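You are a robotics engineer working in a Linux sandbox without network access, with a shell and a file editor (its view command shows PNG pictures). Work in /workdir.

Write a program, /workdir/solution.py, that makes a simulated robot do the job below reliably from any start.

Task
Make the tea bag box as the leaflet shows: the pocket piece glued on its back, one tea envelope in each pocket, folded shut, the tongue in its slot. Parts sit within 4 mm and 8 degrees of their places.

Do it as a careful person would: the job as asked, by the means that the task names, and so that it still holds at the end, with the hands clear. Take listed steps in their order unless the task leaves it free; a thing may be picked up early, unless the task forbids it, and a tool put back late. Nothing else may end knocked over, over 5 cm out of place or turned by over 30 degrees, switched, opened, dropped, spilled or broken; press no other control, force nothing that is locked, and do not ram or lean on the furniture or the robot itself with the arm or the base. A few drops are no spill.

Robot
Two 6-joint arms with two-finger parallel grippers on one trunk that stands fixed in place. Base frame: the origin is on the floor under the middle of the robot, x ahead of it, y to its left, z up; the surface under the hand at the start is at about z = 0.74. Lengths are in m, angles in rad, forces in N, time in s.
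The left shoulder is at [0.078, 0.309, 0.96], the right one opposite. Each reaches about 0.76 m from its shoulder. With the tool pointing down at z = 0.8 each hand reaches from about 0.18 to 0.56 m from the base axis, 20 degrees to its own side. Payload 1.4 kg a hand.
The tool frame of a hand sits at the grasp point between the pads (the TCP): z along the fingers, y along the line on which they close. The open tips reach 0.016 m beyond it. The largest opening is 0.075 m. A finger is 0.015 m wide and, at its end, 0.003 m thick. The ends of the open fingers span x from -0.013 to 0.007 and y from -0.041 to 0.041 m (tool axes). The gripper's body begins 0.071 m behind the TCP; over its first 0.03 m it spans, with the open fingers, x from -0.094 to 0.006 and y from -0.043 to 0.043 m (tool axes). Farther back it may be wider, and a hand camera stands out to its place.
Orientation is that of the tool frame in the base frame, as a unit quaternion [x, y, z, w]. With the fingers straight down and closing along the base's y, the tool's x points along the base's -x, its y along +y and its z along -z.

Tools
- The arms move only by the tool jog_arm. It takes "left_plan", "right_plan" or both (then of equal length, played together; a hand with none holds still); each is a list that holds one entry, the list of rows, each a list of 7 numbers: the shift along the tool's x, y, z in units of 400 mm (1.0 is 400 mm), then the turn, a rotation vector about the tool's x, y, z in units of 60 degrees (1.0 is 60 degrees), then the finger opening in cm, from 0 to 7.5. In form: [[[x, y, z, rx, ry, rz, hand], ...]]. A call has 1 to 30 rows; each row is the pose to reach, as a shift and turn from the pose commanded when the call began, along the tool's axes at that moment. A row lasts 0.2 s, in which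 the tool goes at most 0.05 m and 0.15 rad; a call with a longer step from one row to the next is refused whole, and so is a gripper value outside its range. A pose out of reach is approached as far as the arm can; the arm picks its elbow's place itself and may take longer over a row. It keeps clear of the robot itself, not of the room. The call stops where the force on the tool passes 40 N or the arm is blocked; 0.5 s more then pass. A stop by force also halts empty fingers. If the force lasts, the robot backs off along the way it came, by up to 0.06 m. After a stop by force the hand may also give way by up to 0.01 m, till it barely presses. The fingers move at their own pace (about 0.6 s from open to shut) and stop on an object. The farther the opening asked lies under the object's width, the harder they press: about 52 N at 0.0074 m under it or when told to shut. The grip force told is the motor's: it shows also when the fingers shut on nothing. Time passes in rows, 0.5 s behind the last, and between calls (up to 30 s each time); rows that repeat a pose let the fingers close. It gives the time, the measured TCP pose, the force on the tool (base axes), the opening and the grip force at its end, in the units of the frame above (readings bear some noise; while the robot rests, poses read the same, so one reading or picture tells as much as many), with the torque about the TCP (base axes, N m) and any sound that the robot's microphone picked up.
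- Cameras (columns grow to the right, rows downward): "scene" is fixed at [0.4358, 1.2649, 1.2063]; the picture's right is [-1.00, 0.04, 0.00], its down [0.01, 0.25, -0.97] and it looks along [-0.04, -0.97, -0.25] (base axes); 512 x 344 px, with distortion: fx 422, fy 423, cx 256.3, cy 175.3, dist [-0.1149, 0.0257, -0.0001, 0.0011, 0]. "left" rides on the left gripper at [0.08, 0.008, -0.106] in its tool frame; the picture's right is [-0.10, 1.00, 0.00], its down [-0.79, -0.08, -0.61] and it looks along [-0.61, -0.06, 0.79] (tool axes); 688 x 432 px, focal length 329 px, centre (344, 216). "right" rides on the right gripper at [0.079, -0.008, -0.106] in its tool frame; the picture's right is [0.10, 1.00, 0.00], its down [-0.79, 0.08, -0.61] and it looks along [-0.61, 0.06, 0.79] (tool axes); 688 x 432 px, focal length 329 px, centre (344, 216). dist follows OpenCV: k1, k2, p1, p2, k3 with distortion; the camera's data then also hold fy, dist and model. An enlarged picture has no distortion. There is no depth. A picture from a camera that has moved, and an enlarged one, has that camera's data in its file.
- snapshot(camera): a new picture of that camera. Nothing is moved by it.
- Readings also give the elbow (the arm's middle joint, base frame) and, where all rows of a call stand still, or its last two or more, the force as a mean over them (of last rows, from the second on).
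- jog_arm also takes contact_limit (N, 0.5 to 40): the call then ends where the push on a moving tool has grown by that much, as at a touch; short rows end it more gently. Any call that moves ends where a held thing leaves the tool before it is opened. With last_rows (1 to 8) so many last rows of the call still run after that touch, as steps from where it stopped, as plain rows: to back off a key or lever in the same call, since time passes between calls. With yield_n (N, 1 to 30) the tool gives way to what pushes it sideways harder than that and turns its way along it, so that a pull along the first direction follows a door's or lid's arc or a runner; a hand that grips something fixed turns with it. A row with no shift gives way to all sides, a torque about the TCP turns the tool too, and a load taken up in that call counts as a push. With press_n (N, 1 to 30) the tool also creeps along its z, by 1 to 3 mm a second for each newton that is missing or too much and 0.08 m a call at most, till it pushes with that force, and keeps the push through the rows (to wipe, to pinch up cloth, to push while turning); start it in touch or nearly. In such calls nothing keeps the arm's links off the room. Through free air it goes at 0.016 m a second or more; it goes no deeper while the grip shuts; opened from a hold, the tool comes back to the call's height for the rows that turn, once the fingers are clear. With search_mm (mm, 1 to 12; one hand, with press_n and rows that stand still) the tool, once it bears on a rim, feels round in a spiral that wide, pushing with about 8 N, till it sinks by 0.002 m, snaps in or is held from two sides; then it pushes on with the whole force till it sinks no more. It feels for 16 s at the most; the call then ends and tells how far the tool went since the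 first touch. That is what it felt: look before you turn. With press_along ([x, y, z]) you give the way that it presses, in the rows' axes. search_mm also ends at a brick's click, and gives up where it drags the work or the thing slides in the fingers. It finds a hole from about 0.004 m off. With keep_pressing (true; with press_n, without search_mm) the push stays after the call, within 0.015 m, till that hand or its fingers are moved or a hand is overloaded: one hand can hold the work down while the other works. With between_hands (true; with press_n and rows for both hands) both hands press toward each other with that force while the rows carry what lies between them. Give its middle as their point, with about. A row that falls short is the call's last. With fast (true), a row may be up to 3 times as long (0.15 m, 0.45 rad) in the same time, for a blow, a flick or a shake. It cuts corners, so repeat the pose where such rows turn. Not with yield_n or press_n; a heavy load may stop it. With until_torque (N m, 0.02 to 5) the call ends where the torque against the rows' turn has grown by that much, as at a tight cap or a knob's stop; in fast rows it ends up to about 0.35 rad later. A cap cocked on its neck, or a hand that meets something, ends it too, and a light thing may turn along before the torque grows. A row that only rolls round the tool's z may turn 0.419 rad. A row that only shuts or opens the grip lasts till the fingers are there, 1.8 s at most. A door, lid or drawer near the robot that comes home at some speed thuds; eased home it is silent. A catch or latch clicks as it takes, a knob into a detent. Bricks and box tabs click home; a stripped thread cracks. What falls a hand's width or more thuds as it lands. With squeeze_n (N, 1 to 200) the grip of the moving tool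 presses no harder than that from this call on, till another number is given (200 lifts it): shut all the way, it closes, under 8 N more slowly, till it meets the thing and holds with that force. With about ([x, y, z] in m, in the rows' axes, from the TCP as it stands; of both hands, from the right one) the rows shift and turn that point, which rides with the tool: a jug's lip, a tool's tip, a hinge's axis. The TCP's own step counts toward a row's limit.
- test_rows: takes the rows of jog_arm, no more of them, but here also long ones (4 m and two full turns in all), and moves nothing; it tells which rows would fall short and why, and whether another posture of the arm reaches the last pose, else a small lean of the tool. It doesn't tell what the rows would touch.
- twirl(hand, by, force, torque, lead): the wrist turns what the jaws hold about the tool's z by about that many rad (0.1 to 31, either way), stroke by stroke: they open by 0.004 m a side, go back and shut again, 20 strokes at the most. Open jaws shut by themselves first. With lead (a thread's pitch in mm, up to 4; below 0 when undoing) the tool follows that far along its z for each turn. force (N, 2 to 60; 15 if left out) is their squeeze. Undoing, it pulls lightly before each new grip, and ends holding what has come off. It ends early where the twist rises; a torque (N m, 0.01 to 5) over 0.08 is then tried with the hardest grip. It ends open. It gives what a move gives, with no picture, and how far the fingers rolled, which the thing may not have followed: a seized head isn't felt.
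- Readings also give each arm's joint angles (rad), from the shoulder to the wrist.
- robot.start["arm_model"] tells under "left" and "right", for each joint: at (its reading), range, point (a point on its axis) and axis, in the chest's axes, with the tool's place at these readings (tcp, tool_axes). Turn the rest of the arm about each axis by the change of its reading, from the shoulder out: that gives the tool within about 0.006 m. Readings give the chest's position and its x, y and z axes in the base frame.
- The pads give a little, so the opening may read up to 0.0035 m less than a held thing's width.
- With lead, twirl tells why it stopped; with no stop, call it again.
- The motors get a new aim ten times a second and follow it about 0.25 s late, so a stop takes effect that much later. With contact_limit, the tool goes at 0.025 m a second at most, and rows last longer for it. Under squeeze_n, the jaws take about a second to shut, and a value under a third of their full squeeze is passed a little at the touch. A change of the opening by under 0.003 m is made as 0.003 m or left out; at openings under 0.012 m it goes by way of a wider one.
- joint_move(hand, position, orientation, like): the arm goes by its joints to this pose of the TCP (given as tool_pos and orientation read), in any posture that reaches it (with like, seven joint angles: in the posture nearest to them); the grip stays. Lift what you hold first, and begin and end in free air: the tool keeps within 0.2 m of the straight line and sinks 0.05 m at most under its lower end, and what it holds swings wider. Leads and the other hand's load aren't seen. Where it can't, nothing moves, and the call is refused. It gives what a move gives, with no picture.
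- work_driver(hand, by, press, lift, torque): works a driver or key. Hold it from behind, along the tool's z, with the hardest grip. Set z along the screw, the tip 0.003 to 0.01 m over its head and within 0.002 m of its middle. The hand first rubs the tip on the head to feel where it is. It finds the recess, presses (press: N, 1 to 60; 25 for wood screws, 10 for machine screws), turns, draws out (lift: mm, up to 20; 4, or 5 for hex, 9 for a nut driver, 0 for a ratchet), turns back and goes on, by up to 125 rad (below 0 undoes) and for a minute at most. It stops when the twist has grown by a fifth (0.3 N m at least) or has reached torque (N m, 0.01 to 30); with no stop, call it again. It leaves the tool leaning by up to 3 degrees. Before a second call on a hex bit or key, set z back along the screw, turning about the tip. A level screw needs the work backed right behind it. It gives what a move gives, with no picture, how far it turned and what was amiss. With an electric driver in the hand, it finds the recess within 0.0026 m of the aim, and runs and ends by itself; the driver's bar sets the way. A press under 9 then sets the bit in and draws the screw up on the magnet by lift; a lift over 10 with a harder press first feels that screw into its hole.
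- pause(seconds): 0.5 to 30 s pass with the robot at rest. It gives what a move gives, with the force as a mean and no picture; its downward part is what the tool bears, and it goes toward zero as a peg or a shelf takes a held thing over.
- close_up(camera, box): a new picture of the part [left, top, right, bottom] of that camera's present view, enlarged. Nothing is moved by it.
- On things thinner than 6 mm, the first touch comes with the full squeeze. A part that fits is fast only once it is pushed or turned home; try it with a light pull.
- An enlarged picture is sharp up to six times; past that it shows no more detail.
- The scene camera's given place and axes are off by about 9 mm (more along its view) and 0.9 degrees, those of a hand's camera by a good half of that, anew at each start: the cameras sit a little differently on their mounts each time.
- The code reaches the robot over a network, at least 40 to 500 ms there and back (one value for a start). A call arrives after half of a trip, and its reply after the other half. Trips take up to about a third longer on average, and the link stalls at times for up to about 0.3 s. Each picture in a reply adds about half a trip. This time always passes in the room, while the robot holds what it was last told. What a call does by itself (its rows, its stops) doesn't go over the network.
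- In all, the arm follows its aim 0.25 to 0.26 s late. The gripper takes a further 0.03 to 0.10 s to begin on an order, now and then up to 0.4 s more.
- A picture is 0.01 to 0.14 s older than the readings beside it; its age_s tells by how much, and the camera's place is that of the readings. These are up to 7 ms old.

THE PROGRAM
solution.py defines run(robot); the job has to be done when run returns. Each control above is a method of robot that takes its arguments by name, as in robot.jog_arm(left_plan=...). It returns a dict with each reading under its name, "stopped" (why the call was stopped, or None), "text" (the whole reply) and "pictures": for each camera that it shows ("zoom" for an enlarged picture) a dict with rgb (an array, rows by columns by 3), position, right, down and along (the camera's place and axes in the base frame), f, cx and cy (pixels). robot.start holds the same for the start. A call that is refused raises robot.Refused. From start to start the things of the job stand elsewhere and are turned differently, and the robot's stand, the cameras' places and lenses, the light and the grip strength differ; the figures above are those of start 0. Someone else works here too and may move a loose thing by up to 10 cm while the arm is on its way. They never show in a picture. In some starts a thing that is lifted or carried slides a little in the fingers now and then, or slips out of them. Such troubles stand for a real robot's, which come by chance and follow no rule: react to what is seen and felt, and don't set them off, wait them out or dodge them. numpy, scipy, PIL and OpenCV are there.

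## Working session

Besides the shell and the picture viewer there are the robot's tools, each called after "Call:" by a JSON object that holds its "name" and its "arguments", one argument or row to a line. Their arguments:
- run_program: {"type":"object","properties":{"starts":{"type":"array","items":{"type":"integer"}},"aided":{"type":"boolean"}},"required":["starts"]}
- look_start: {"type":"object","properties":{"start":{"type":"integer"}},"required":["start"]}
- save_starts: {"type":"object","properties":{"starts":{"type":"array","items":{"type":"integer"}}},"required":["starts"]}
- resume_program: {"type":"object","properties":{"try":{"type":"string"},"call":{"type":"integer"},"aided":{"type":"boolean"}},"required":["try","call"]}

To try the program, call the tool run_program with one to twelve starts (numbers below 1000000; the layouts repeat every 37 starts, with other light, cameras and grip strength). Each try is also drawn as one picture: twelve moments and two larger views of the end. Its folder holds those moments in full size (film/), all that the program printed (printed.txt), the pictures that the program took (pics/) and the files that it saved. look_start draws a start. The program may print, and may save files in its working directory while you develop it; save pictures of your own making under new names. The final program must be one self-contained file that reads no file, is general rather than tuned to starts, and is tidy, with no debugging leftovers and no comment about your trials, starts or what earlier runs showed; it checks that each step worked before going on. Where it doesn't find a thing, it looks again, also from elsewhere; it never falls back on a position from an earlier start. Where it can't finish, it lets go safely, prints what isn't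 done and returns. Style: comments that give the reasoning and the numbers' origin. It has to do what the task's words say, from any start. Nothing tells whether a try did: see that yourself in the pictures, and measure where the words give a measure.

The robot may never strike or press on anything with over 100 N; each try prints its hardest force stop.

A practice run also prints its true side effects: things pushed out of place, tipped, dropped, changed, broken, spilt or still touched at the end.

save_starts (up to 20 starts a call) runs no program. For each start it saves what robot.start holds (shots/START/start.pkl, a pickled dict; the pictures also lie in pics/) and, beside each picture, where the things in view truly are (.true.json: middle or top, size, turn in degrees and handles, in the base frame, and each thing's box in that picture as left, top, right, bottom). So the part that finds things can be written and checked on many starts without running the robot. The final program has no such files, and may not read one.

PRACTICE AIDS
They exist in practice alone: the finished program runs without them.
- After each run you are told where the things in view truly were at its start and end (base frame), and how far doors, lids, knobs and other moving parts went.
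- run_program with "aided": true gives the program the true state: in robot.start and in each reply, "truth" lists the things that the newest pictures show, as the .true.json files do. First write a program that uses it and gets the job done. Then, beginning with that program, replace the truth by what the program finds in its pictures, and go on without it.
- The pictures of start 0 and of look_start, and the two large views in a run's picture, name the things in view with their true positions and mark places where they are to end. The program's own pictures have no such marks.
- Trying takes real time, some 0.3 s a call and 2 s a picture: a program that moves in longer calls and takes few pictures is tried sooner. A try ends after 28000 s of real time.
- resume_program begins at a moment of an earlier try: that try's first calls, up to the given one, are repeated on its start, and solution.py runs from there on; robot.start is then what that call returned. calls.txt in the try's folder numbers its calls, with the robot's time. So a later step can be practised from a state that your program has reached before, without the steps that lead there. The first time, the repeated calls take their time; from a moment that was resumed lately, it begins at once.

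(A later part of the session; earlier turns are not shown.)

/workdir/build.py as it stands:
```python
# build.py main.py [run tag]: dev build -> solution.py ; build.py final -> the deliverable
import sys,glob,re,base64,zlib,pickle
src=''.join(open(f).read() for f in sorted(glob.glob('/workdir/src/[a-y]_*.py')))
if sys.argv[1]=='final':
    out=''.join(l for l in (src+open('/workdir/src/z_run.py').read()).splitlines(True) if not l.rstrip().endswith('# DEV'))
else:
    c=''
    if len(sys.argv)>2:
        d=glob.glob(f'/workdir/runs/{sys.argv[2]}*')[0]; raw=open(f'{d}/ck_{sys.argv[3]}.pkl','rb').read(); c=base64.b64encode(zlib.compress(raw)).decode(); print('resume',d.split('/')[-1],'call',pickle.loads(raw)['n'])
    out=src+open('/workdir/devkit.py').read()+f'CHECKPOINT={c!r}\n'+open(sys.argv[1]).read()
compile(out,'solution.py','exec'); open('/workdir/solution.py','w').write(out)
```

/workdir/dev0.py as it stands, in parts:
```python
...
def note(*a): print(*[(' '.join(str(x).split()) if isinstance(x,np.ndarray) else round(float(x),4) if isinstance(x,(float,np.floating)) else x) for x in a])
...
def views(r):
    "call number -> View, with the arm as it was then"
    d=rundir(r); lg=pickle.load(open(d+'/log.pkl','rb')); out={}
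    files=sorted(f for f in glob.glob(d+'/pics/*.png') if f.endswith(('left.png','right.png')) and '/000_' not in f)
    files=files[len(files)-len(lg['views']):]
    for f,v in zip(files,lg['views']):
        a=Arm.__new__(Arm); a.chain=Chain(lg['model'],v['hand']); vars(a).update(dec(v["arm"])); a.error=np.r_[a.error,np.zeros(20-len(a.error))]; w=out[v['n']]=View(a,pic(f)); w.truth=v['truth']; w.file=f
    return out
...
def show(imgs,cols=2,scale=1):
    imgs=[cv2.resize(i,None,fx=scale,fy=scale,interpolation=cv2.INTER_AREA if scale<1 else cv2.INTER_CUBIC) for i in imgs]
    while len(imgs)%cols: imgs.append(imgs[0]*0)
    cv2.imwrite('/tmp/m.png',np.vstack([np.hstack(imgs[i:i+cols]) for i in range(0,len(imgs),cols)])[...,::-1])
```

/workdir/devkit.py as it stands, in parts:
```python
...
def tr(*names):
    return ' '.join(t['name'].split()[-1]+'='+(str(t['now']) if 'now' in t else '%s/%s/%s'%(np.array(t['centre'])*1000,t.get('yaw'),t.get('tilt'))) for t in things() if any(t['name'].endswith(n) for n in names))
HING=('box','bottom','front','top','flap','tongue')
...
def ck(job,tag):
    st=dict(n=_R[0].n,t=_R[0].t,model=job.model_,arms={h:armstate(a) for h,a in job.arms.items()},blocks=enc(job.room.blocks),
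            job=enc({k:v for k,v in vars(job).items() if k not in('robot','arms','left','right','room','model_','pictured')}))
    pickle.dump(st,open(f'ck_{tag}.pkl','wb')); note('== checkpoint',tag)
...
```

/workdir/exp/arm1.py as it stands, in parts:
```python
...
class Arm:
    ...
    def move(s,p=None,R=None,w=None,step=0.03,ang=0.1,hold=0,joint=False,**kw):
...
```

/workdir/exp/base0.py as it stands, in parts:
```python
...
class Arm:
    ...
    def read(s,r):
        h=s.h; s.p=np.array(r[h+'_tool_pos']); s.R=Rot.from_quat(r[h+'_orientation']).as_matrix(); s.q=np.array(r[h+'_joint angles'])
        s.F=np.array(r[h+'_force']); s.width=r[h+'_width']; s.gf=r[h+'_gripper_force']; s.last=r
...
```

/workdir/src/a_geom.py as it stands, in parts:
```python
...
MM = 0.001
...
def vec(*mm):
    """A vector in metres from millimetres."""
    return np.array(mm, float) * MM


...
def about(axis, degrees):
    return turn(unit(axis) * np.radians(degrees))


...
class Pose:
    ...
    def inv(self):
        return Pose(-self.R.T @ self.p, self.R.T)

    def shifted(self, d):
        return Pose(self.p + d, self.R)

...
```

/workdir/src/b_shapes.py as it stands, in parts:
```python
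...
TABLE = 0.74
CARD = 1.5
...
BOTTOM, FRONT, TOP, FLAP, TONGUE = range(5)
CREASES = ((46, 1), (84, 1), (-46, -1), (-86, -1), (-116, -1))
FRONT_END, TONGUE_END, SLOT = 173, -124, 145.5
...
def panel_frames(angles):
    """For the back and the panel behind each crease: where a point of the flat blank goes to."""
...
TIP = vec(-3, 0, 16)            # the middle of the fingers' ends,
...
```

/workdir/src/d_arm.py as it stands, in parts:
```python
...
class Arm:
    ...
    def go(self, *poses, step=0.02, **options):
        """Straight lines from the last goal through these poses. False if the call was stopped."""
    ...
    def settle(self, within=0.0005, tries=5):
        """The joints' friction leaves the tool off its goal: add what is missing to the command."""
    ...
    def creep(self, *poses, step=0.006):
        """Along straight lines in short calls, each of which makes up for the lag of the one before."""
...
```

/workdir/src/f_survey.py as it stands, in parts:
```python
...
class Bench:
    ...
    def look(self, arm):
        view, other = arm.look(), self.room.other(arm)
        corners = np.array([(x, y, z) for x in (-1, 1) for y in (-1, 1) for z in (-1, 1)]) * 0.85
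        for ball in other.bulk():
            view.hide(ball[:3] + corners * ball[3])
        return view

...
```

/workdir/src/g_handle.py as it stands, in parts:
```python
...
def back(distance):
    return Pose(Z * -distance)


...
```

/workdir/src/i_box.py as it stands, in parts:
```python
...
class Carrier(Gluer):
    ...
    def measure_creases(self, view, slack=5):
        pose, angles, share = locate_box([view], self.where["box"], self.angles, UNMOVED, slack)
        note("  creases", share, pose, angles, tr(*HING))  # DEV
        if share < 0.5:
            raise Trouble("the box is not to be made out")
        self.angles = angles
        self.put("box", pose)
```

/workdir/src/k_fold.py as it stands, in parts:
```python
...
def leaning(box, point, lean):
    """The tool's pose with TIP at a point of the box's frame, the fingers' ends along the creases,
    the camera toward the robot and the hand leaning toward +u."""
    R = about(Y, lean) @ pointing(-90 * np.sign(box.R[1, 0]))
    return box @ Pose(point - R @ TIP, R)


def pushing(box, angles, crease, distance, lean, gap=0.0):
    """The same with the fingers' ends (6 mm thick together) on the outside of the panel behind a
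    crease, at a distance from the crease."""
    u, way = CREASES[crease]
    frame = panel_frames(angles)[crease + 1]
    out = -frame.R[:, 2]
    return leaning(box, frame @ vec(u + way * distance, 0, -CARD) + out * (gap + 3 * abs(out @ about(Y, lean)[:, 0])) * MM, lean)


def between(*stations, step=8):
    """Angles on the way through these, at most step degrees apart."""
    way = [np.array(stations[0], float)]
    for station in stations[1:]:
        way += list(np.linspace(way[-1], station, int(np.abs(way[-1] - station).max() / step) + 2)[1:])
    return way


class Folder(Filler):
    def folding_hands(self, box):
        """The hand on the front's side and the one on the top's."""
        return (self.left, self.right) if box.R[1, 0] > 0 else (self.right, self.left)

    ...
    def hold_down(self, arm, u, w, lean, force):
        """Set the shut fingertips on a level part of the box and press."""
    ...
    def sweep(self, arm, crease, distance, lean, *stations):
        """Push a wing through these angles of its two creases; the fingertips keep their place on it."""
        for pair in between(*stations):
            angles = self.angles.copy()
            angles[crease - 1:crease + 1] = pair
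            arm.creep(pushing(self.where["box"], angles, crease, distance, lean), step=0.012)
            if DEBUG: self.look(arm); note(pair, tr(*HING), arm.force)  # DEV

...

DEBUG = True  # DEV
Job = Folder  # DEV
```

```bash
cd /workdir && python3 - <<'E'
s=open('src/k_fold.py').read()
a=s.index('def pushing'); b=s.index('def between')
s=s[:a]+'''def pushing(box, angles, crease, distance, lean, gap=0.0):
    """The same with the fingers' ends (6 mm thick together) on the outside of the front or the flap,
    at a distance from its crease. While the panel is less steep than the fingers' flank (which
    tapers by 14 degrees), its far edge lies on the flank instead."""
    (u, way), end = CREASES[crease], FRONT_END if crease == FRONT else CREASES[TONGUE][0]
    R = about(Y, -way * max(angles[crease - 1] + angles[crease], 104 - abs(lean)))
    offset = vec(u + way * distance - end, 0, -gap - 3 * abs(R[:, 2] @ about(Y, lean)[:, 0]))
    return leaning(box, panel_frames(angles)[crease + 1] @ vec(end, 0, -CARD) + R @ offset, lean)


'''+s[b:]
s=s.replace('''

DEBUG = True''','''
    def fold_top(self):
        box = self.where["box"]
        holder, arm = self.folding_hands(box)
        top, flap = self.angles[TOP:TONGUE]
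        arm.go(arm.goal @ back(0.05), leaning(box, vec(-140, 0, 30), -45), step=0.01)
        self.measure_creases(self.look(arm), 2)
        box, (top, flap) = self.where["box"], self.angles[TOP:TONGUE]
        start = pushing(box, self.angles, FLAP, 21.5, -45)
        start = start.shifted(Z * max(0, TABLE + 0.003 - (start @ TIP)[2]))
        arm.creep(start.shifted(box.R @ vec(-15, 0, 0)), step=0.012)
        arm.settle()
        arm.creep(start)
        self.sweep(arm, FLAP, 21.5, -45, (top + 5, flap + 1), (45, 10), (78, 27), (83, 48), (78, 78))
        self.look(holder)

    def tuck(self):
        box = self.where["box"]
        holder, arm = self.folding_hands(box)
        for pair in (77, 86), (76, 93), (76, 96), (79, 93), (82, 90), (85, 89), (88, 89), (90, 90):
            self.sweep(arm, FLAP, 21.5, -45, pair)
            self.look(holder)
        self.hold_down(arm, -24.5, 40, -45, 5)
        self.look(holder); note(tr(*HING))  # DEV


DEBUG = True''')
open('src/k_fold.py','w').write(s)
E
cat > m2.py <<'E'
def main(job):
    job.angles[:3]=89,90,10
    job.fold_top(); ck(job,'t1')
    job.tuck(); ck(job,'t2')
    a,b=job.folding_hands(job.where['box'])
    b.go(b.goal.shifted(Z*.03),step=.006); job.look(a); note(tr(*HING))
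    a.go(a.goal.shifted(Z*.03),step=.006); job.look(a); note(tr(*HING))
E
python3 build.py m2.py 031 f2
```

```text
resume 031_start0 call 958
```

Call:
{"name": "resume_program", "arguments": {
  "try": "031_start0",
  "call": 958,
  "aided": true
}}

```text
start 0: the program ran to its end; ended at 1282 s after 140 calls; force stops 0; side effects: cozy front is still touched; picture: runs/032_start0/film.png
truly, at the start (base frame, m): tea bag box middle [0.435, 0.03, 0.741], turned 63.0 degrees; pleated pocket piece middle [0.379, 0.334, 0.792], turned -93.0 degrees; tea envelope middle [0.486, -0.25, 0.782], turned -110.0 degrees; tea envelope middle [0.318, -0.187, 0.782], turned -110.0 degrees; tea envelope middle [0.402, -0.218, 0.782], turned -110.0 degrees; sachet board middle [0.402, -0.218, 0.753], turned -110.0 degrees; tea bag box bottom middle [0.493, 0.001, 0.741], turned to 0.0 degrees (shut 90.0, open 0.0); tea bag box top middle [0.376, 0.06, 0.741], turned to 0.0 degrees (shut 90.0, open 0.0); craft glue middle [0.521, 0.326, 0.814], turned -93.0 degrees; glue board middle [0.436, 0.331, 0.765], turned -93.0 degrees; tea bag box front middle [0.549, -0.028, 0.741], turned to 0.0 degrees (shut 90.0, open 0.0); tea bag box flap middle [0.345, 0.075, 0.741], turned to 0.0 degrees (shut 90.0, open 0.0); tea bag box tongue middle [0.327, 0.084, 0.741], turned to 0.0 degrees (shut 90.0, open 0.0); tea towel middle [0.576, 0.567, 0.761], its own corners [[0.457, 0.638, 0.747], [0.457, 0.482, 0.759], [0.693, 0.496, 0.747], [0.693, 0.637, 0.747]], 32% lying open; linen tray middle [0.575, 0.565, 0.76], turned -90.0 degrees; leaflet middle [0.764, -0.067, 0.873], turned -110.0 degrees
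truly, at the end (base frame, m): tea bag box middle [0.347, 0.059, 0.741], turned -168.0 degrees; pleated pocket piece middle [0.346, 0.06, 0.761], turned -167.0 degrees; tea envelope middle [0.345, 0.069, 0.746], turned -167.0 degrees; tea envelope middle [0.344, 0.068, 0.755], turned -167.0 degrees; tea envelope middle [0.345, 0.068, 0.764], turned -167.0 degrees; tea bag box tongue middle [0.36, 0.0, 0.805], turned to 52.0 degrees (shut 90.0, open 0.0); tea bag box front middle [0.346, 0.066, 0.792], turned to 78.2 degrees (shut 90.0, open 0.0); tea bag box flap middle [0.362, -0.007, 0.788], turned to 46.2 degrees (shut 90.0, open 0.0); tea bag box bottom middle [0.337, 0.106, 0.76], turned to 83.9 degrees (shut 90.0, open 0.0); tea bag box top middle [0.36, 0.002, 0.757], turned to 54.0 degrees (shut 90.0, open 0.0); sachet board middle [0.402, -0.218, 0.753], turned -110.0 degrees; glue board middle [0.412, 0.328, 0.765], turned -94.0 degrees; craft glue middle [0.496, 0.323, 0.814], turned -89.0 degrees; leaflet middle [0.764, -0.067, 0.873], turned -110.0 degrees
truly, parts that move: tea bag box bottom turns from 90 (shut) to 0 (open) degrees: 0 at the start, 0 to 88.8 on the way, 83.9 at the end; tea bag box top turns from 90 (shut) to 0 (open) degrees: 0 at the start, 0 to 94 on the way, 54 at the end; tea bag box front turns from 90 (shut) to 0 (open) degrees: 0 at the start, 0 to 92.8 on the way, 78.2 at the end; tea bag box flap turns from 90 (shut) to 0 (open) degrees: 0 at the start, 0 to 80.6 on the way, 46.2 at the end; tea bag box tongue turns from 90 (shut) to 0 (open) degrees: 0 at the start, 0 to 59.9 on the way, 52 at the end
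```

```bash
cd /workdir && ./o
```

```text
/workdir/runs/032_start0
#961 t1160   creases 0.9259 ([350.   60.1 740.3] mm, [ -0.5  -0.1 101.9] deg) [88.33 91.09 7.45 4.27 58.05] box=[348.  55. 741.]/-168.0/0 front=90.5 bottom=88.7 tongue=59.7 flap=1.0 top=10.4
#974 t1173 [12.45 5.27] box=[348.  55. 741.]/-168.0/0 tongue=59.7 flap=1.0 front=90.5 bottom=88.7 top=12.7 [ 1.1 -1. -1.5]
#977 t1176 [18.96 6.21] box=[348.  55. 741.]/-168.0/0 tongue=59.7 flap=1.7 front=90.5 bottom=88.7 top=19.8 [-0.3 -0.9 -1. ]
#980 t1178 [25.47 7.16] box=[348.  55. 741.]/-168.0/0 tongue=59.7 flap=4.0 front=90.5 bottom=88.8 top=26.5 [ 0.5 -1.3 -1.3]
#983 t1181 [31.98 8.11] box=[348.  55. 741.]/-168.0/0 tongue=59.7 flap=5.5 front=90.5 bottom=88.8 top=32.5 [ 0.7 -0.7 -1. ]
#986 t1184 [38.49 9.05] box=[348.  55. 741.]/-168.0/0 tongue=59.7 flap=5.7 front=90.5 bottom=88.7 top=39.8 [ 0.2 -0.6 -1.1]
#989 t1186 [45. 10.] box=[348.  55. 741.]/-168.0/0 tongue=59.7 flap=5.6 front=90.5 bottom=88.7 top=47.2 [ 1.5 0.3 -0.5]
#993 t1190 [51.6 13.4] box=[348.  55. 741.]/-168.0/0 tongue=59.7 flap=5.4 front=90.5 bottom=88.7 top=55.4 [ 2. 0.6 -1.2]
#997 t1194 [58.2 16.8] box=[348.  55. 741.]/-168.0/0 tongue=59.6 flap=5.2 front=90.5 bottom=88.7 top=62.3 [ 1.6 0.2 -1.2]
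#1000 t1196 [64.8 20.2] box=[348.  55. 741.]/-168.0/0 tongue=59.6 flap=5.2 front=90.5 bottom=88.7 top=70.6 [ 0.4 -0.4 -1.7]
#1003 t1199 [71.4 23.6] box=[348.  55. 741.]/-168.0/0 tongue=59.6 flap=5.0 front=90.5 bottom=88.7 top=79.1 [-0.4 -0.2 -0.9]
#1006 t1202 [78. 27.] box=[348.  55. 741.]/-168.0/0 tongue=59.6 flap=5.0 front=90.5 bottom=88.7 top=88.3 [-0.2 -0.8 -0.9]
#1010 t1205 [79.67 34. ] box=[348.  54. 741.]/-168.0/0 tongue=59.6 flap=4.9 front=90.5 bottom=88.7 top=92.0 [0.8 0.8 0. ]
#1013 t1208 [81.33 41. ] box=[348.  54. 741.]/-168.0/0 tongue=59.6 flap=11.4 front=90.5 bottom=88.7 top=94.0 [-2. -1.7 1. ]
#1017 t1211 [83. 48.] box=[348.  55. 741.]/-168.0/0 flap=23.7 tongue=59.6 front=90.6 bottom=88.6 top=94.0 [-1.7 -1. 1.8]
#1020 t1214 [81.75 55.5 ] box=[348.  55. 741.]/-168.0/0 flap=26.8 tongue=59.6 front=90.6 bottom=88.6 top=93.9 [-1.2 -1. 1.5]
#1023 t1216 [80.5 63. ] box=[348.  55. 741.]/-168.0/0 flap=34.5 tongue=59.6 front=90.7 bottom=88.6 top=93.8 [ 0.2 -1.4 2.9]
#1026 t1218 [79.25 70.5 ] box=[348.  55. 741.]/-168.0/0 flap=38.1 tongue=59.6 front=90.7 bottom=88.5 top=93.6 [-0.7 -0.8 2.4]
#1030 t1222 [78. 78.] box=[348.  55. 741.]/-168.0/0 flap=45.1 front=90.7 tongue=59.6 bottom=88.5 top=93.4 [-1. -1.5 2.4]
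#1033 t1225 == checkpoint t1
#1036 t1227 [77. 86.] box=[348.  54. 741.]/-168.0/0 flap=51.3 front=90.8 tongue=59.6 bottom=88.4 top=93.2 [-0.4 -1.1 2.8]
#1041 t1231 [76. 93.] box=[348.  54. 741.]/-168.0/0 flap=58.4 front=90.8 tongue=59.6 top=93.0 bottom=88.4 [-1.6 -1.6 2.5]
#1046 t1235 [76. 96.] box=[348.  54. 741.]/-168.0/0 flap=64.9 front=90.9 tongue=59.6 top=92.6 bottom=88.4 [-0.3 -1.1 3.3]
#1052 t1240 [79. 93.] box=[348.  54. 741.]/-168.0/0 flap=69.4 front=90.9 tongue=59.6 top=92.2 bottom=88.3 [-0.4 -2.6 3. ]
#1057 t1244 [82. 90.] box=[348.  55. 741.]/-168.0/0 flap=73.4 front=91.1 tongue=59.6 top=92.0 bottom=88.3 [ 1.1 -2.6 3.7]
#1062 t1248 [85. 89.] box=[348.  55. 741.]/-168.0/0 flap=76.6 front=91.4 tongue=53.1 top=92.0 bottom=88.0 [ 0.9 -3.8 3.7]
#1068 t1253 [88. 89.] box=[348.  57. 741.]/-168.0/0 flap=78.0 front=91.8 tongue=45.0 top=92.1 bottom=87.6 [ 0.9 -4.1 4.7]
#1074 t1258 [90. 90.] box=[347.  58. 741.]/-168.0/0 flap=79.8 front=92.1 tongue=36.1 top=92.1 bottom=87.3 [-0.3 -3.8 5.4]
#1089 t1272   holding right [-23.42 0.47 42.45] [ 1.2 -3.2 6.2]
#1091 t1273 box=[347.  59. 741.]/-168.0/0 flap=80.2 front=92.5 tongue=34.9 top=91.9 bottom=86.9
#1091 t1273 == checkpoint t2
#1095 t1278 box=[347.  59. 741.]/-168.0/0 front=92.3 tongue=52.0 flap=46.2 bottom=86.9 top=54.0
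#1098 t1281 box=[347.  59. 741.]/-168.0/0 tongue=52.0 front=78.2 flap=46.2 bottom=83.9 top=54.0
#1098 t1281 end cpu 3.2423
```

```bash
cd /workdir
python3 - <<'E'
s=open('src/k_fold.py').read()
s=s.replace("(top + 5, flap + 1), (45, 10), (78, 27), (83, 48), (78, 78))","(top + 5, flap + 1), (30, 5), (90, 6), (93, 15), (93, 62), (82, 76))")
s=s.replace("for pair in (77, 86), (76, 93), (76, 96),","for pair in (78, 83), (76, 90), (76, 94), (76, 97),")
s=s.replace("def between(*stations, step=8):","def between(*stations, step=10):")
open('src/k_fold.py','w').write(s)
E
python3 build.py m2.py 031 f2
```

```text
resume 031_start0 call 958
```

Call:
{"name": "resume_program", "arguments": {
  "try": "031_start0",
  "call": 958,
  "aided": true
}}

```text
start 0: the program ran to its end; ended at 1286 s after 145 calls; force stops 0; side effects: cozy front is still touched; picture: runs/033_start0/film.png
truly, at the start (base frame, m): tea bag box middle [0.435, 0.03, 0.741], turned 63.0 degrees; pleated pocket piece middle [0.379, 0.334, 0.792], turned -93.0 degrees; tea envelope middle [0.486, -0.25, 0.782], turned -110.0 degrees; tea envelope middle [0.318, -0.187, 0.782], turned -110.0 degrees; tea envelope middle [0.402, -0.218, 0.782], turned -110.0 degrees; sachet board middle [0.402, -0.218, 0.753], turned -110.0 degrees; tea bag box bottom middle [0.493, 0.001, 0.741], turned to 0.0 degrees (shut 90.0, open 0.0); tea bag box top middle [0.376, 0.06, 0.741], turned to 0.0 degrees (shut 90.0, open 0.0); craft glue middle [0.521, 0.326, 0.814], turned -93.0 degrees; glue board middle [0.436, 0.331, 0.765], turned -93.0 degrees; tea bag box front middle [0.549, -0.028, 0.741], turned to 0.0 degrees (shut 90.0, open 0.0); tea bag box flap middle [0.345, 0.075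, 0.741], turned to 0.0 degrees (shut 90.0, open 0.0); tea bag box tongue middle [0.327, 0.084, 0.741], turned to 0.0 degrees (shut 90.0, open 0.0); tea towel middle [0.576, 0.567, 0.761], its own corners [[0.457, 0.638, 0.747], [0.457, 0.482, 0.759], [0.693, 0.496, 0.747], [0.693, 0.637, 0.747]], 32% lying open; linen tray middle [0.575, 0.565, 0.76], turned -90.0 degrees; leaflet middle [0.764, -0.067, 0.873], turned -110.0 degrees
truly, at the end (base frame, m): tea bag box middle [0.348, 0.056, 0.741], turned -167.0 degrees; pleated pocket piece middle [0.347, 0.057, 0.761], turned -167.0 degrees; tea envelope middle [0.346, 0.066, 0.746], turned -167.0 degrees; tea envelope middle [0.344, 0.066, 0.755], turned -167.0 degrees; tea envelope middle [0.345, 0.066, 0.764], turned -167.0 degrees; tea bag box front middle [0.346, 0.064, 0.794], turned to 75.9 degrees (shut 90.0, open 0.0); tea bag box tongue middle [0.361, -0.003, 0.804], turned to 51.4 degrees (shut 90.0, open 0.0); tea bag box flap middle [0.363, -0.009, 0.788], turned to 46.7 degrees (shut 90.0, open 0.0); tea bag box bottom middle [0.338, 0.103, 0.76], turned to 83.9 degrees (shut 90.0, open 0.0); tea bag box top middle [0.361, 0.0, 0.757], turned to 53.8 degrees (shut 90.0, open 0.0); sachet board middle [0.402, -0.218, 0.753], turned -110.0 degrees; glue board middle [0.412, 0.328, 0.765], turned -94.0 degrees; craft glue middle [0.496, 0.323, 0.814], turned -89.0 degrees; leaflet middle [0.764, -0.067, 0.873], turned -110.0 degrees
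truly, parts that move: tea bag box bottom turns from 90 (shut) to 0 (open) degrees: 0 at the start, 0 to 88.8 on the way, 83.9 at the end; tea bag box top turns from 90 (shut) to 0 (open) degrees: 0 at the start, 0 to 94 on the way, 53.8 at the end; tea bag box front turns from 90 (shut) to 0 (open) degrees: 0 at the start, 0 to 92.1 on the way, 75.9 at the end; tea bag box flap turns from 90 (shut) to 0 (open) degrees: 0 at the start, 0 to 81.6 on the way, 46.7 at the end; tea bag box tongue turns from 90 (shut) to 0 (open) degrees: 0 at the start, 0 to 59.7 on the way, 51.4 at the end
```

```bash
cd /workdir && ./o
```

```text
/workdir/runs/033_start0
#962 t1162   creases 0.9081 ([350.   59.9 740.6] mm, [ -0.5  -0.2 102. ] deg) [88.44 90.89 7.53 4.27 58.07] box=[348.  55. 741.]/-168.0/0 front=90.5 bottom=88.7 tongue=59.7 flap=1.0 top=10.4
#974 t1174 [12.53 5.27] box=[348.  55. 741.]/-168.0/0 tongue=59.7 flap=1.0 front=90.5 bottom=88.7 top=12.2 [ 1.6 -1. -1.7]
#977 t1176 [21.26 5.13] box=[348.  55. 741.]/-168.0/0 tongue=59.7 flap=2.2 front=90.5 bottom=88.7 top=21.4 [ 0.2 -0.7 -0.9]
#980 t1179 [30. 5.] box=[348.  55. 741.]/-168.0/0 tongue=59.7 flap=5.0 front=90.5 bottom=88.7 top=29.3 [ 0.4 -0.9 -1.5]
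#983 t1182 [38.57 5.14] box=[348.  55. 741.]/-168.0/0 tongue=59.7 flap=5.9 front=90.5 bottom=88.7 top=38.1 [ 0.6 -1.1 -1.9]
#986 t1184 [47.14 5.29] box=[348.  55. 741.]/-168.0/0 tongue=59.7 flap=5.8 front=90.5 bottom=88.7 top=46.6 [ 0. -0.3 -0.7]
#989 t1187 [55.71 5.43] box=[348.  55. 741.]/-168.0/0 tongue=59.7 flap=5.7 front=90.5 bottom=88.7 top=55.8 [ 0.4 -0.2 -1.6]
#993 t1191 [64.29 5.57] box=[348.  55. 741.]/-168.0/0 tongue=59.7 flap=5.5 front=90.5 bottom=88.7 top=65.0 [-0.6 0.1 -1.9]
#997 t1194 [72.86 5.71] box=[348.  55. 741.]/-168.0/0 tongue=59.6 flap=5.3 front=90.5 bottom=88.7 top=73.8 [ 0.7 -0.5 -1.4]
#1000 t1197 [81.43 5.86] box=[348.  55. 741.]/-168.0/0 tongue=59.6 flap=5.2 front=90.5 bottom=88.7 top=82.1 [-0.1 0. -1. ]
#1003 t1200 [90. 6.] box=[348.  55. 741.]/-168.0/0 tongue=59.6 flap=5.2 front=90.5 bottom=88.7 top=91.3 [-0.1 -0.9 -0.4]
#1007 t1203 [93. 15.] box=[348.  55. 741.]/-168.0/0 tongue=59.6 flap=13.8 front=90.6 bottom=88.6 top=94.0 [-2.3 -2.6 0.5]
#1010 t1206 [93. 24.4] box=[348.  55. 741.]/-168.0/0 tongue=59.6 flap=22.0 front=90.6 bottom=88.6 top=94.0 [-0.1 -1.3 1.8]
#1013 t1208 [93. 33.8] box=[348.  55. 741.]/-168.0/0 flap=32.5 tongue=59.6 front=90.7 bottom=88.6 top=93.8 [-1.7 -3. 1.6]
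#1016 t1211 [93. 43.2] box=[348.  55. 741.]/-168.0/0 flap=45.5 tongue=59.6 front=90.7 bottom=88.6 top=93.4 [-2.6 -2.5 2.1]
#1019 t1213 [93. 52.6] box=[348.  55. 741.]/-168.0/0 flap=53.9 tongue=59.6 front=90.7 bottom=88.5 top=93.1 [-0.7 -2.1 2.2]
#1023 t1217 [93. 62.] box=[348.  55. 741.]/-168.0/0 flap=61.5 tongue=59.6 front=90.8 bottom=88.5 top=92.7 [-0.7 -1.3 2.2]
#1026 t1219 [87.5 69. ] box=[348.  55. 741.]/-168.0/0 flap=62.5 tongue=59.6 front=90.8 bottom=88.5 top=92.6 [-0.2 -1.4 2.2]
#1030 t1223 [82. 76.] box=[348.  54. 741.]/-168.0/0 flap=62.0 front=90.7 tongue=59.6 bottom=88.5 top=92.4 [-0.7 0.8 1.6]
#1033 t1225 == checkpoint t1
#1036 t1228 [78. 83.] box=[348.  54. 741.]/-168.0/0 flap=63.6 front=90.8 tongue=59.6 bottom=88.5 top=91.1 [-1.6 -0.2 1.2]
#1041 t1232 [76. 90.] box=[348.  54. 741.]/-168.0/0 flap=65.1 front=90.8 tongue=59.6 top=90.8 bottom=88.4 [-1.2 -0.3 1.5]
#1047 t1237 [76. 94.] box=[348.  54. 741.]/-168.0/0 flap=68.3 front=90.8 tongue=59.6 top=90.5 bottom=88.4 [-1.8 -1.1 2.3]
#1052 t1240 [76. 97.] box=[348.  54. 741.]/-168.0/0 flap=74.1 front=90.8 tongue=59.6 top=89.9 bottom=88.4 [ 0.2 -0.7 2.3]
#1057 t1244 [79. 93.] box=[348.  54. 741.]/-168.0/0 flap=79.0 front=90.9 tongue=50.7 top=89.8 bottom=88.3 [-0.4 -0.1 1.9]
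#1062 t1248 [82. 90.] box=[348.  54. 741.]/-168.0/0 flap=79.0 front=91.0 tongue=50.4 top=89.9 bottom=88.3 [-2.1 -2.4 1.6]
#1068 t1253 [85. 89.] box=[348.  55. 741.]/-168.0/0 flap=80.0 front=91.2 tongue=43.6 top=90.2 bottom=88.1 [ 1.6 -3. 2.7]
#1073 t1257 [88. 89.] box=[348.  55. 741.]/-168.0/0 flap=79.7 front=91.4 tongue=44.2 top=90.4 bottom=87.9 [-0.2 -2.9 2.8]
#1079 t1262 [90. 90.] box=[348.  56. 741.]/-168.0/0 flap=81.2 front=91.7 tongue=35.7 top=90.7 bottom=87.7 [-1.1 -3.9 5. ]
#1094 t1276   holding right [-23.57 0.11 43.19] [ 1.1 -2.8 5.5]
#1097 t1279 box=[348.  56. 741.]/-167.0/0 flap=81.0 front=92.1 tongue=35.4 top=91.0 bottom=87.3
#1097 t1279 == checkpoint t2
#1100 t1282 box=[348.  56. 741.]/-167.0/0 front=92.0 tongue=51.4 bottom=87.2 flap=46.7 top=53.9
#1103 t1286 box=[348.  56. 741.]/-167.0/0 front=75.9 tongue=51.4 flap=46.7 bottom=83.9 top=53.8
#1103 t1286 end cpu 3.1609
```

```bash
cd /workdir && python3 - <<'E'
s=open('src/k_fold.py').read()
s=s.replace("(93, 15), (93, 62), (82, 76))","(93, 15), (93, 62), (92, 76))")
a=s.index("        for pair in (78, 83)"); b=s.index("        self.hold_down(arm, -24.5")
s=s[:a]+'''        for u, w in (-22.5, 43), (-22.5, 42), (-27, 42), (-31, 42), (-36, 42), (-33, 41.7), (-30, 41.5), (-27, 41), (-24.5, 40):
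            arm.creep(leaning(box, vec(u, 0, w + 2.1), -45), step=0.003)
            self.look(holder); note(u, w, (box.inv() @ arm.pose @ TIP) / MM, tr(*HING), arm.force)  # DEV
'''+s[b:]
s=s.replace("DEBUG = True","DEBUG = False")
open('src/k_fold.py','w').write(s)
E
python3 build.py m2.py 031 f2
```

```text
resume 031_start0 call 958
```

Call:
{"name": "resume_program", "arguments": {
  "try": "031_start0",
  "call": 958,
  "aided": true
}}

```text
start 0: the program ran to its end; ended at 1240 s after 85 calls; force stops 0; side effects: cozy front is still touched; cozy flap is still touched; picture: runs/034_start0/film.png
truly, at the start (base frame, m): tea bag box middle [0.435, 0.03, 0.741], turned 63.0 degrees; pleated pocket piece middle [0.379, 0.334, 0.792], turned -93.0 degrees; tea envelope middle [0.486, -0.25, 0.782], turned -110.0 degrees; tea envelope middle [0.318, -0.187, 0.782], turned -110.0 degrees; tea envelope middle [0.402, -0.218, 0.782], turned -110.0 degrees; sachet board middle [0.402, -0.218, 0.753], turned -110.0 degrees; tea bag box bottom middle [0.493, 0.001, 0.741], turned to 0.0 degrees (shut 90.0, open 0.0); tea bag box top middle [0.376, 0.06, 0.741], turned to 0.0 degrees (shut 90.0, open 0.0); craft glue middle [0.521, 0.326, 0.814], turned -93.0 degrees; glue board middle [0.436, 0.331, 0.765], turned -93.0 degrees; tea bag box front middle [0.549, -0.028, 0.741], turned to 0.0 degrees (shut 90.0, open 0.0); tea bag box flap middle [0.345, 0.075, 0.741], turned to 0.0 degrees (shut 90.0, open 0.0); tea bag box tongue middle [0.327, 0.084, 0.741], turned to 0.0 degrees (shut 90.0, open 0.0); tea towel middle [0.576, 0.567, 0.761], its own corners [[0.457, 0.638, 0.747], [0.457, 0.482, 0.759], [0.693, 0.496, 0.747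], [0.693, 0.637, 0.747]], 32% lying open; linen tray middle [0.575, 0.565, 0.76], turned -90.0 degrees; leaflet middle [0.764, -0.067, 0.873], turned -110.0 degrees
truly, at the end (base frame, m): tea bag box middle [0.348, 0.057, 0.741], turned -168.0 degrees; pleated pocket piece middle [0.347, 0.058, 0.76], turned -167.0 degrees; tea envelope middle [0.346, 0.067, 0.746], turned -167.0 degrees; tea bag box flap middle [0.355, 0.026, 0.782], turned to 86.3 degrees (shut 90.0, open 0.0); tea bag box front middle [0.347, 0.06, 0.779], turned to 91.9 degrees (shut 90.0, open 0.0); tea bag box tongue middle [0.35, 0.045, 0.782], turned to 19.6 degrees (shut 90.0, open 0.0); tea bag box top middle [0.358, 0.012, 0.761], turned to 89.1 degrees (shut 90.0, open 0.0); tea bag box bottom middle [0.338, 0.103, 0.76], turned to 87.5 degrees (shut 90.0, open 0.0); sachet board middle [0.402, -0.218, 0.753], turned -110.0 degrees; glue board middle [0.412, 0.328, 0.765], turned -94.0 degrees; craft glue middle [0.496, 0.323, 0.814], turned -89.0 degrees; leaflet middle [0.764, -0.067, 0.873], turned -110.0 degrees
truly, parts that move: tea bag box bottom turns from 90 (shut) to 0 (open) degrees: 0 at the start, 0 to 88.8 on the way, 87.5 at the end; tea bag box top turns from 90 (shut) to 0 (open) degrees: 0 at the start, 0 to 93.9 on the way, 89.1 at the end; tea bag box front turns from 90 (shut) to 0 (open) degrees: 0 at the start, 0 to 91.9 on the way, 91.9 at the end; tea bag box flap turns from 90 (shut) to 0 (open) degrees: 0 at the start, 0 to 86.3 on the way, 86.3 at the end; tea bag box tongue turns from 90 (shut) to 0 (open) degrees: 0 at the start, 0 to 59.7 on the way, 19.6 at the end
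```

```bash
cd /workdir && ./o
```

```text
/workdir/runs/034_start0
#961 t1160   creases 0.9101 ([349.9  60.3 740.3] mm, [ -0.6  -0.2 101.9] deg) [88.42 91.03 7.3 4.33 58.07] box=[348.  55. 741.]/-168.0/0 front=90.5 bottom=88.7 tongue=59.7 flap=1.0 top=10.4
#993 t1193 == checkpoint t1
#997 t1196 -22.5 43 [-22.69 0.63 45.35] box=[348.  56. 741.]/-168.0/0 flap=77.5 front=90.8 tongue=49.1 top=91.8 bottom=88.6 [ 1.1 -3.3 3.3]
#1000 t1199 -22.5 42 [-22.6 0.1 44.94] box=[348.  56. 741.]/-168.0/0 flap=78.6 front=90.9 tongue=45.1 top=91.6 bottom=88.5 [-0.9 -3.6 4.6]
#1005 t1204 -27 42 [-24.28 -1.33 45.56] box=[348.  56. 741.]/-168.0/0 flap=77.4 front=90.9 tongue=47.4 top=91.1 bottom=88.5 [-1.8 -0.9 3.8]
#1009 t1208 -31 42 [-28.72 -0.91 45.49] box=[348.  55. 741.]/-168.0/0 flap=76.4 front=90.8 tongue=47.4 top=90.6 bottom=88.5 [-1.8 0.7 1.5]
#1014 t1213 -36 42 [-36.11 0.22 43.84] box=[348.  55. 741.]/-168.0/0 flap=84.7 front=90.7 tongue=37.1 top=86.5 bottom=88.5 [ 3.5 1.9 -0.3]
#1018 t1217 -33 41.7 [-34.71 1.32 43.54] box=[348.  55. 741.]/-168.0/0 flap=83.7 front=90.7 tongue=40.1 top=87.0 bottom=88.5 [-3.5 -0.8 1.6]
#1022 t1220 -30 41.5 [-32.38 1.67 43.33] box=[348.  55. 741.]/-168.0/0 flap=83.3 front=90.9 tongue=35.3 top=88.5 bottom=88.4 [ 2.5 -1.6 4.9]
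#1026 t1224 -27 41 [-27.05 0.61 43.4 ] box=[348.  56. 741.]/-168.0/0 flap=83.1 front=91.1 tongue=34.9 top=88.8 bottom=88.2 [-0.7 -4. 3.6]
#1029 t1227 -24.5 40 [-25.67 0.78 42.57] box=[348.  57. 741.]/-168.0/0 flap=84.9 front=91.4 tongue=25.1 top=89.3 bottom=88.0 [ 2.3 -3.4 6.4]
#1043 t1240 CRASH Traceback (most recent call last):
  File "solution.py", line 1798, in run
  File "solution.py", line 1805, in main
  File "solution.py", line 1729, in tuck
  File "solution.py", line 1670, in hold_down
<run_path>.Trouble: the fingertips have not met the box

#1043 t1240 end cpu 1.3859
```

```bash
cd /workdir
python3 - <<'E'
s=open('src/k_fold.py').read()
s=s.replace('''def pushing(''','''def resting(box, u, w, lean):
    """The same with the lower edge of the fingers' ends at u and w."""
    return leaning(box, vec(u, 0, w) - about(Y, lean) @ vec(3 * np.sign(lean), 0, 0), lean)


def pushing(''')
a=s.index("        for u, w in (-22.5, 43)"); b=s.index("\n\nDEBUG")
s=s[:a]+'''        def move(hand, u, w):
            hand.creep(resting(box, u, w, 45 if hand is holder else -45), step=0.003)
            hand.settle()
            self.look(holder); note(hand.hand, u, w, (box.inv() @ hand.pose @ TIP) / MM, tr(*HING), hand.force)  # DEV
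        move(arm, -31, 43.5)
        move(holder, 15, 38.7)
        for u in 0, -6, -10, -14:
            move(holder, u, 38.7)
        move(arm, -31, 42.3)
        move(arm, -31, 41.3)
        move(holder, -9, 38.7)
        move(holder, 0, 38.7)
        move(arm, -27, 40.5)
        move(arm, -24, 40)
        move(arm, -24, 39)
'''+s[b:]
open('src/k_fold.py','w').write(s)
E
cat > m2.py <<'E'
def main(job):
    job.tuck(); ck(job,'t2')
    a,b=job.folding_hands(job.where['box'])
    b.go(b.goal.shifted(Z*.03),step=.006); job.look(a); note(tr(*HING))
    a.go(a.goal.shifted(Z*.03),step=.006); job.look(a); note(tr(*HING))
E
python3 build.py m2.py 034 t1
```

```text
resume 034_start0 call 993
```

Call:
{"name": "resume_program", "arguments": {
  "try": "034_start0",
  "call": 993,
  "aided": true
}}

```text
start 0: the program ran to its end; ended at 1315 s after 127 calls; force stops 0; side effects: cozy front is still touched; picture: runs/035_start0/film.png
truly, at the start (base frame, m): tea bag box middle [0.435, 0.03, 0.741], turned 63.0 degrees; pleated pocket piece middle [0.379, 0.334, 0.792], turned -93.0 degrees; tea envelope middle [0.486, -0.25, 0.782], turned -110.0 degrees; tea envelope middle [0.318, -0.187, 0.782], turned -110.0 degrees; tea envelope middle [0.402, -0.218, 0.782], turned -110.0 degrees; sachet board middle [0.402, -0.218, 0.753], turned -110.0 degrees; tea bag box bottom middle [0.493, 0.001, 0.741], turned to 0.0 degrees (shut 90.0, open 0.0); tea bag box top middle [0.376, 0.06, 0.741], turned to 0.0 degrees (shut 90.0, open 0.0); craft glue middle [0.521, 0.326, 0.814], turned -93.0 degrees; glue board middle [0.436, 0.331, 0.765], turned -93.0 degrees; tea bag box front middle [0.549, -0.028, 0.741], turned to 0.0 degrees (shut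 90.0, open 0.0); tea bag box flap middle [0.345, 0.075, 0.741], turned to 0.0 degrees (shut 90.0, open 0.0); tea bag box tongue middle [0.327, 0.084, 0.741], turned to 0.0 degrees (shut 90.0, open 0.0); tea towel middle [0.576, 0.567, 0.761], its own corners [[0.457, 0.638, 0.747], [0.457, 0.482, 0.759], [0.693, 0.496, 0.747], [0.693, 0.637, 0.747]], 32% lying open; linen tray middle [0.575, 0.565, 0.76], turned -90.0 degrees; leaflet middle [0.764, -0.067, 0.873], turned -110.0 degrees
truly, at the end (base frame, m): tea bag box middle [0.347, 0.057, 0.741], turned -167.0 degrees; pleated pocket piece middle [0.347, 0.058, 0.761], turned -167.0 degrees; tea envelope middle [0.345, 0.067, 0.746], turned -167.0 degrees; tea envelope middle [0.344, 0.066, 0.755], turned -167.0 degrees; tea envelope middle [0.345, 0.066, 0.764], turned -167.0 degrees; tea bag box front middle [0.345, 0.066, 0.792], turned to 80.3 degrees (shut 90.0, open 0.0); tea bag box tongue middle [0.361, -0.003, 0.804], turned to 41.4 degrees (shut 90.0, open 0.0); tea bag box flap middle [0.363, -0.009, 0.787], turned to 48.7 degrees (shut 90.0, open 0.0); tea bag box top middle [0.361, 0.0, 0.757], turned to 52.6 degrees (shut 90.0, open 0.0); tea bag box bottom middle [0.336, 0.104, 0.76], turned to 81.7 degrees (shut 90.0, open 0.0); sachet board middle [0.402, -0.218, 0.753], turned -110.0 degrees; glue board middle [0.412, 0.328, 0.765], turned -94.0 degrees; craft glue middle [0.496, 0.323, 0.814], turned -89.0 degrees; leaflet middle [0.764, -0.067, 0.873], turned -110.0 degrees
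truly, parts that move: tea bag box bottom turns from 90 (shut) to 0 (open) degrees: 0 at the start, 0 to 88.9 on the way, 81.7 at the end; tea bag box top turns from 90 (shut) to 0 (open) degrees: 0 at the start, 0 to 93.9 on the way, 52.6 at the end; tea bag box front turns from 90 (shut) to 0 (open) degrees: 0 at the start, 0 to 93.3 on the way, 80.3 at the end; tea bag box flap turns from 90 (shut) to 0 (open) degrees: 0 at the start, 0 to 84.5 on the way, 48.7 at the end; tea bag box tongue turns from 90 (shut) to 0 (open) degrees: 0 at the start, 0 to 59.7 on the way, 41.4 at the end
```

```bash
cd /workdir && ./o
```

```text
/workdir/runs/035_start0
#1003 t1202 right -31 43.5 [-28.94 1.19 46.17] box=[348.  55. 741.]/-168.0/0 flap=74.5 front=90.7 tongue=59.6 top=91.0 bottom=88.6 [2.7 1.3 1.2]
#1008 t1207 left 15 38.7 [12.92 0.03 41.15] box=[348.  55. 741.]/-168.0/0 flap=75.2 front=90.7 tongue=59.6 top=90.7 bottom=88.5 [-0.9 -0.3 1.7]
#1020 t1219 left 0 38.7 [-2.3 0.05 40.87] box=[348.  53. 741.]/-168.0/0 flap=78.6 front=90.5 tongue=52.3 top=90.0 bottom=88.8 [-1.6 1.2 4.6]
#1030 t1228 left -6 38.7 [-8.5 -0.08 41.1 ] box=[348.  53. 741.]/-168.0/0 front=90.6 flap=79.2 tongue=49.4 top=89.8 bottom=88.6 [0.4 0.2 2.3]
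#1038 t1235 left -10 38.7 [-12.38 0.3 40.98] box=[348.  52. 741.]/-168.0/0 front=90.6 flap=79.9 tongue=47.1 top=89.6 bottom=88.7 [-1.4 2.1 4.4]
#1048 t1245 left -14 38.7 [-16.91 1.22 41.19] box=[348.  49. 741.]/-168.0/0 front=90.5 flap=79.0 tongue=51.5 top=89.7 bottom=88.8 [0.2 4.6 4.6]
#1057 t1253 right -31 42.3 [-28.93 2.14 44.59] box=[348.  49. 741.]/-168.0/0 front=90.7 flap=78.7 tongue=52.0 top=90.0 bottom=88.6 [ 0.6 -8.2 8.2]
#1066 t1261 right -31 41.3 [-28.57 1.85 44.44] box=[348.  50. 741.]/-168.0/0 front=90.9 flap=78.6 tongue=51.6 top=90.1 bottom=88.4 [ 0.6 -7.5 9.1]
#1075 t1269 left -9 38.7 [-10.98 -0.43 40.91] box=[348.  53. 741.]/-167.0/0 front=91.7 flap=79.3 tongue=45.1 top=90.7 bottom=87.6 [-1.1 1.8 4.6]
#1082 t1277 left 0 38.7 [-2.14 0.31 41.17] box=[348.  55. 741.]/-167.0/0 flap=80.4 front=92.2 tongue=39.7 top=90.6 bottom=87.1 [ 2.1 -1. 1.6]
#1093 t1288 right -27 40.5 [-23.86 0.07 43.58] box=[348.  56. 741.]/-167.0/0 flap=82.8 front=92.7 tongue=29.0 top=90.5 bottom=86.7 [1.6 0.1 4.3]
#1103 t1298 right -24 40 [-20.91 0.78 42.91] box=[347.  57. 741.]/-167.0/0 flap=83.8 front=93.2 tongue=22.2 top=91.0 bottom=86.2 [ 1.1 -4.1 5.2]
#1112 t1306 right -24 39 [-20.5 0.62 42.09] box=[347.  57. 741.]/-167.0/0 flap=84.3 front=93.3 tongue=20.2 top=91.1 bottom=86.1 [ 1.5 -2.4 6.1]
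#1112 t1306 == checkpoint t2
#1116 t1310 box=[347.  57. 741.]/-167.0/0 front=93.2 tongue=41.4 flap=48.7 bottom=86.0 top=52.6
#1120 t1315 box=[347.  57. 741.]/-167.0/0 front=80.3 tongue=41.4 flap=48.7 top=52.6 bottom=81.7
#1120 t1315 end cpu 1.6166
```

```bash
cd /workdir && cat > t20.py <<'E'
exec(open('dev0.py').read())
V=views(sys.argv[1]); ks=[int(k) for k in sys.argv[3:]]; x0,y0,w,h=eval(sys.argv[2])
show([cv2.putText(V[k].rgb[y0:y0+h,x0:x0+w].copy(),str(k),(2,12),0,.4,(255,255,0)) for k in ks],3,510/w)
E
python3 t20.py 035 220,90,200,160 1003 1020 1038 1048 1066 1093
```

```text
(no output)
```

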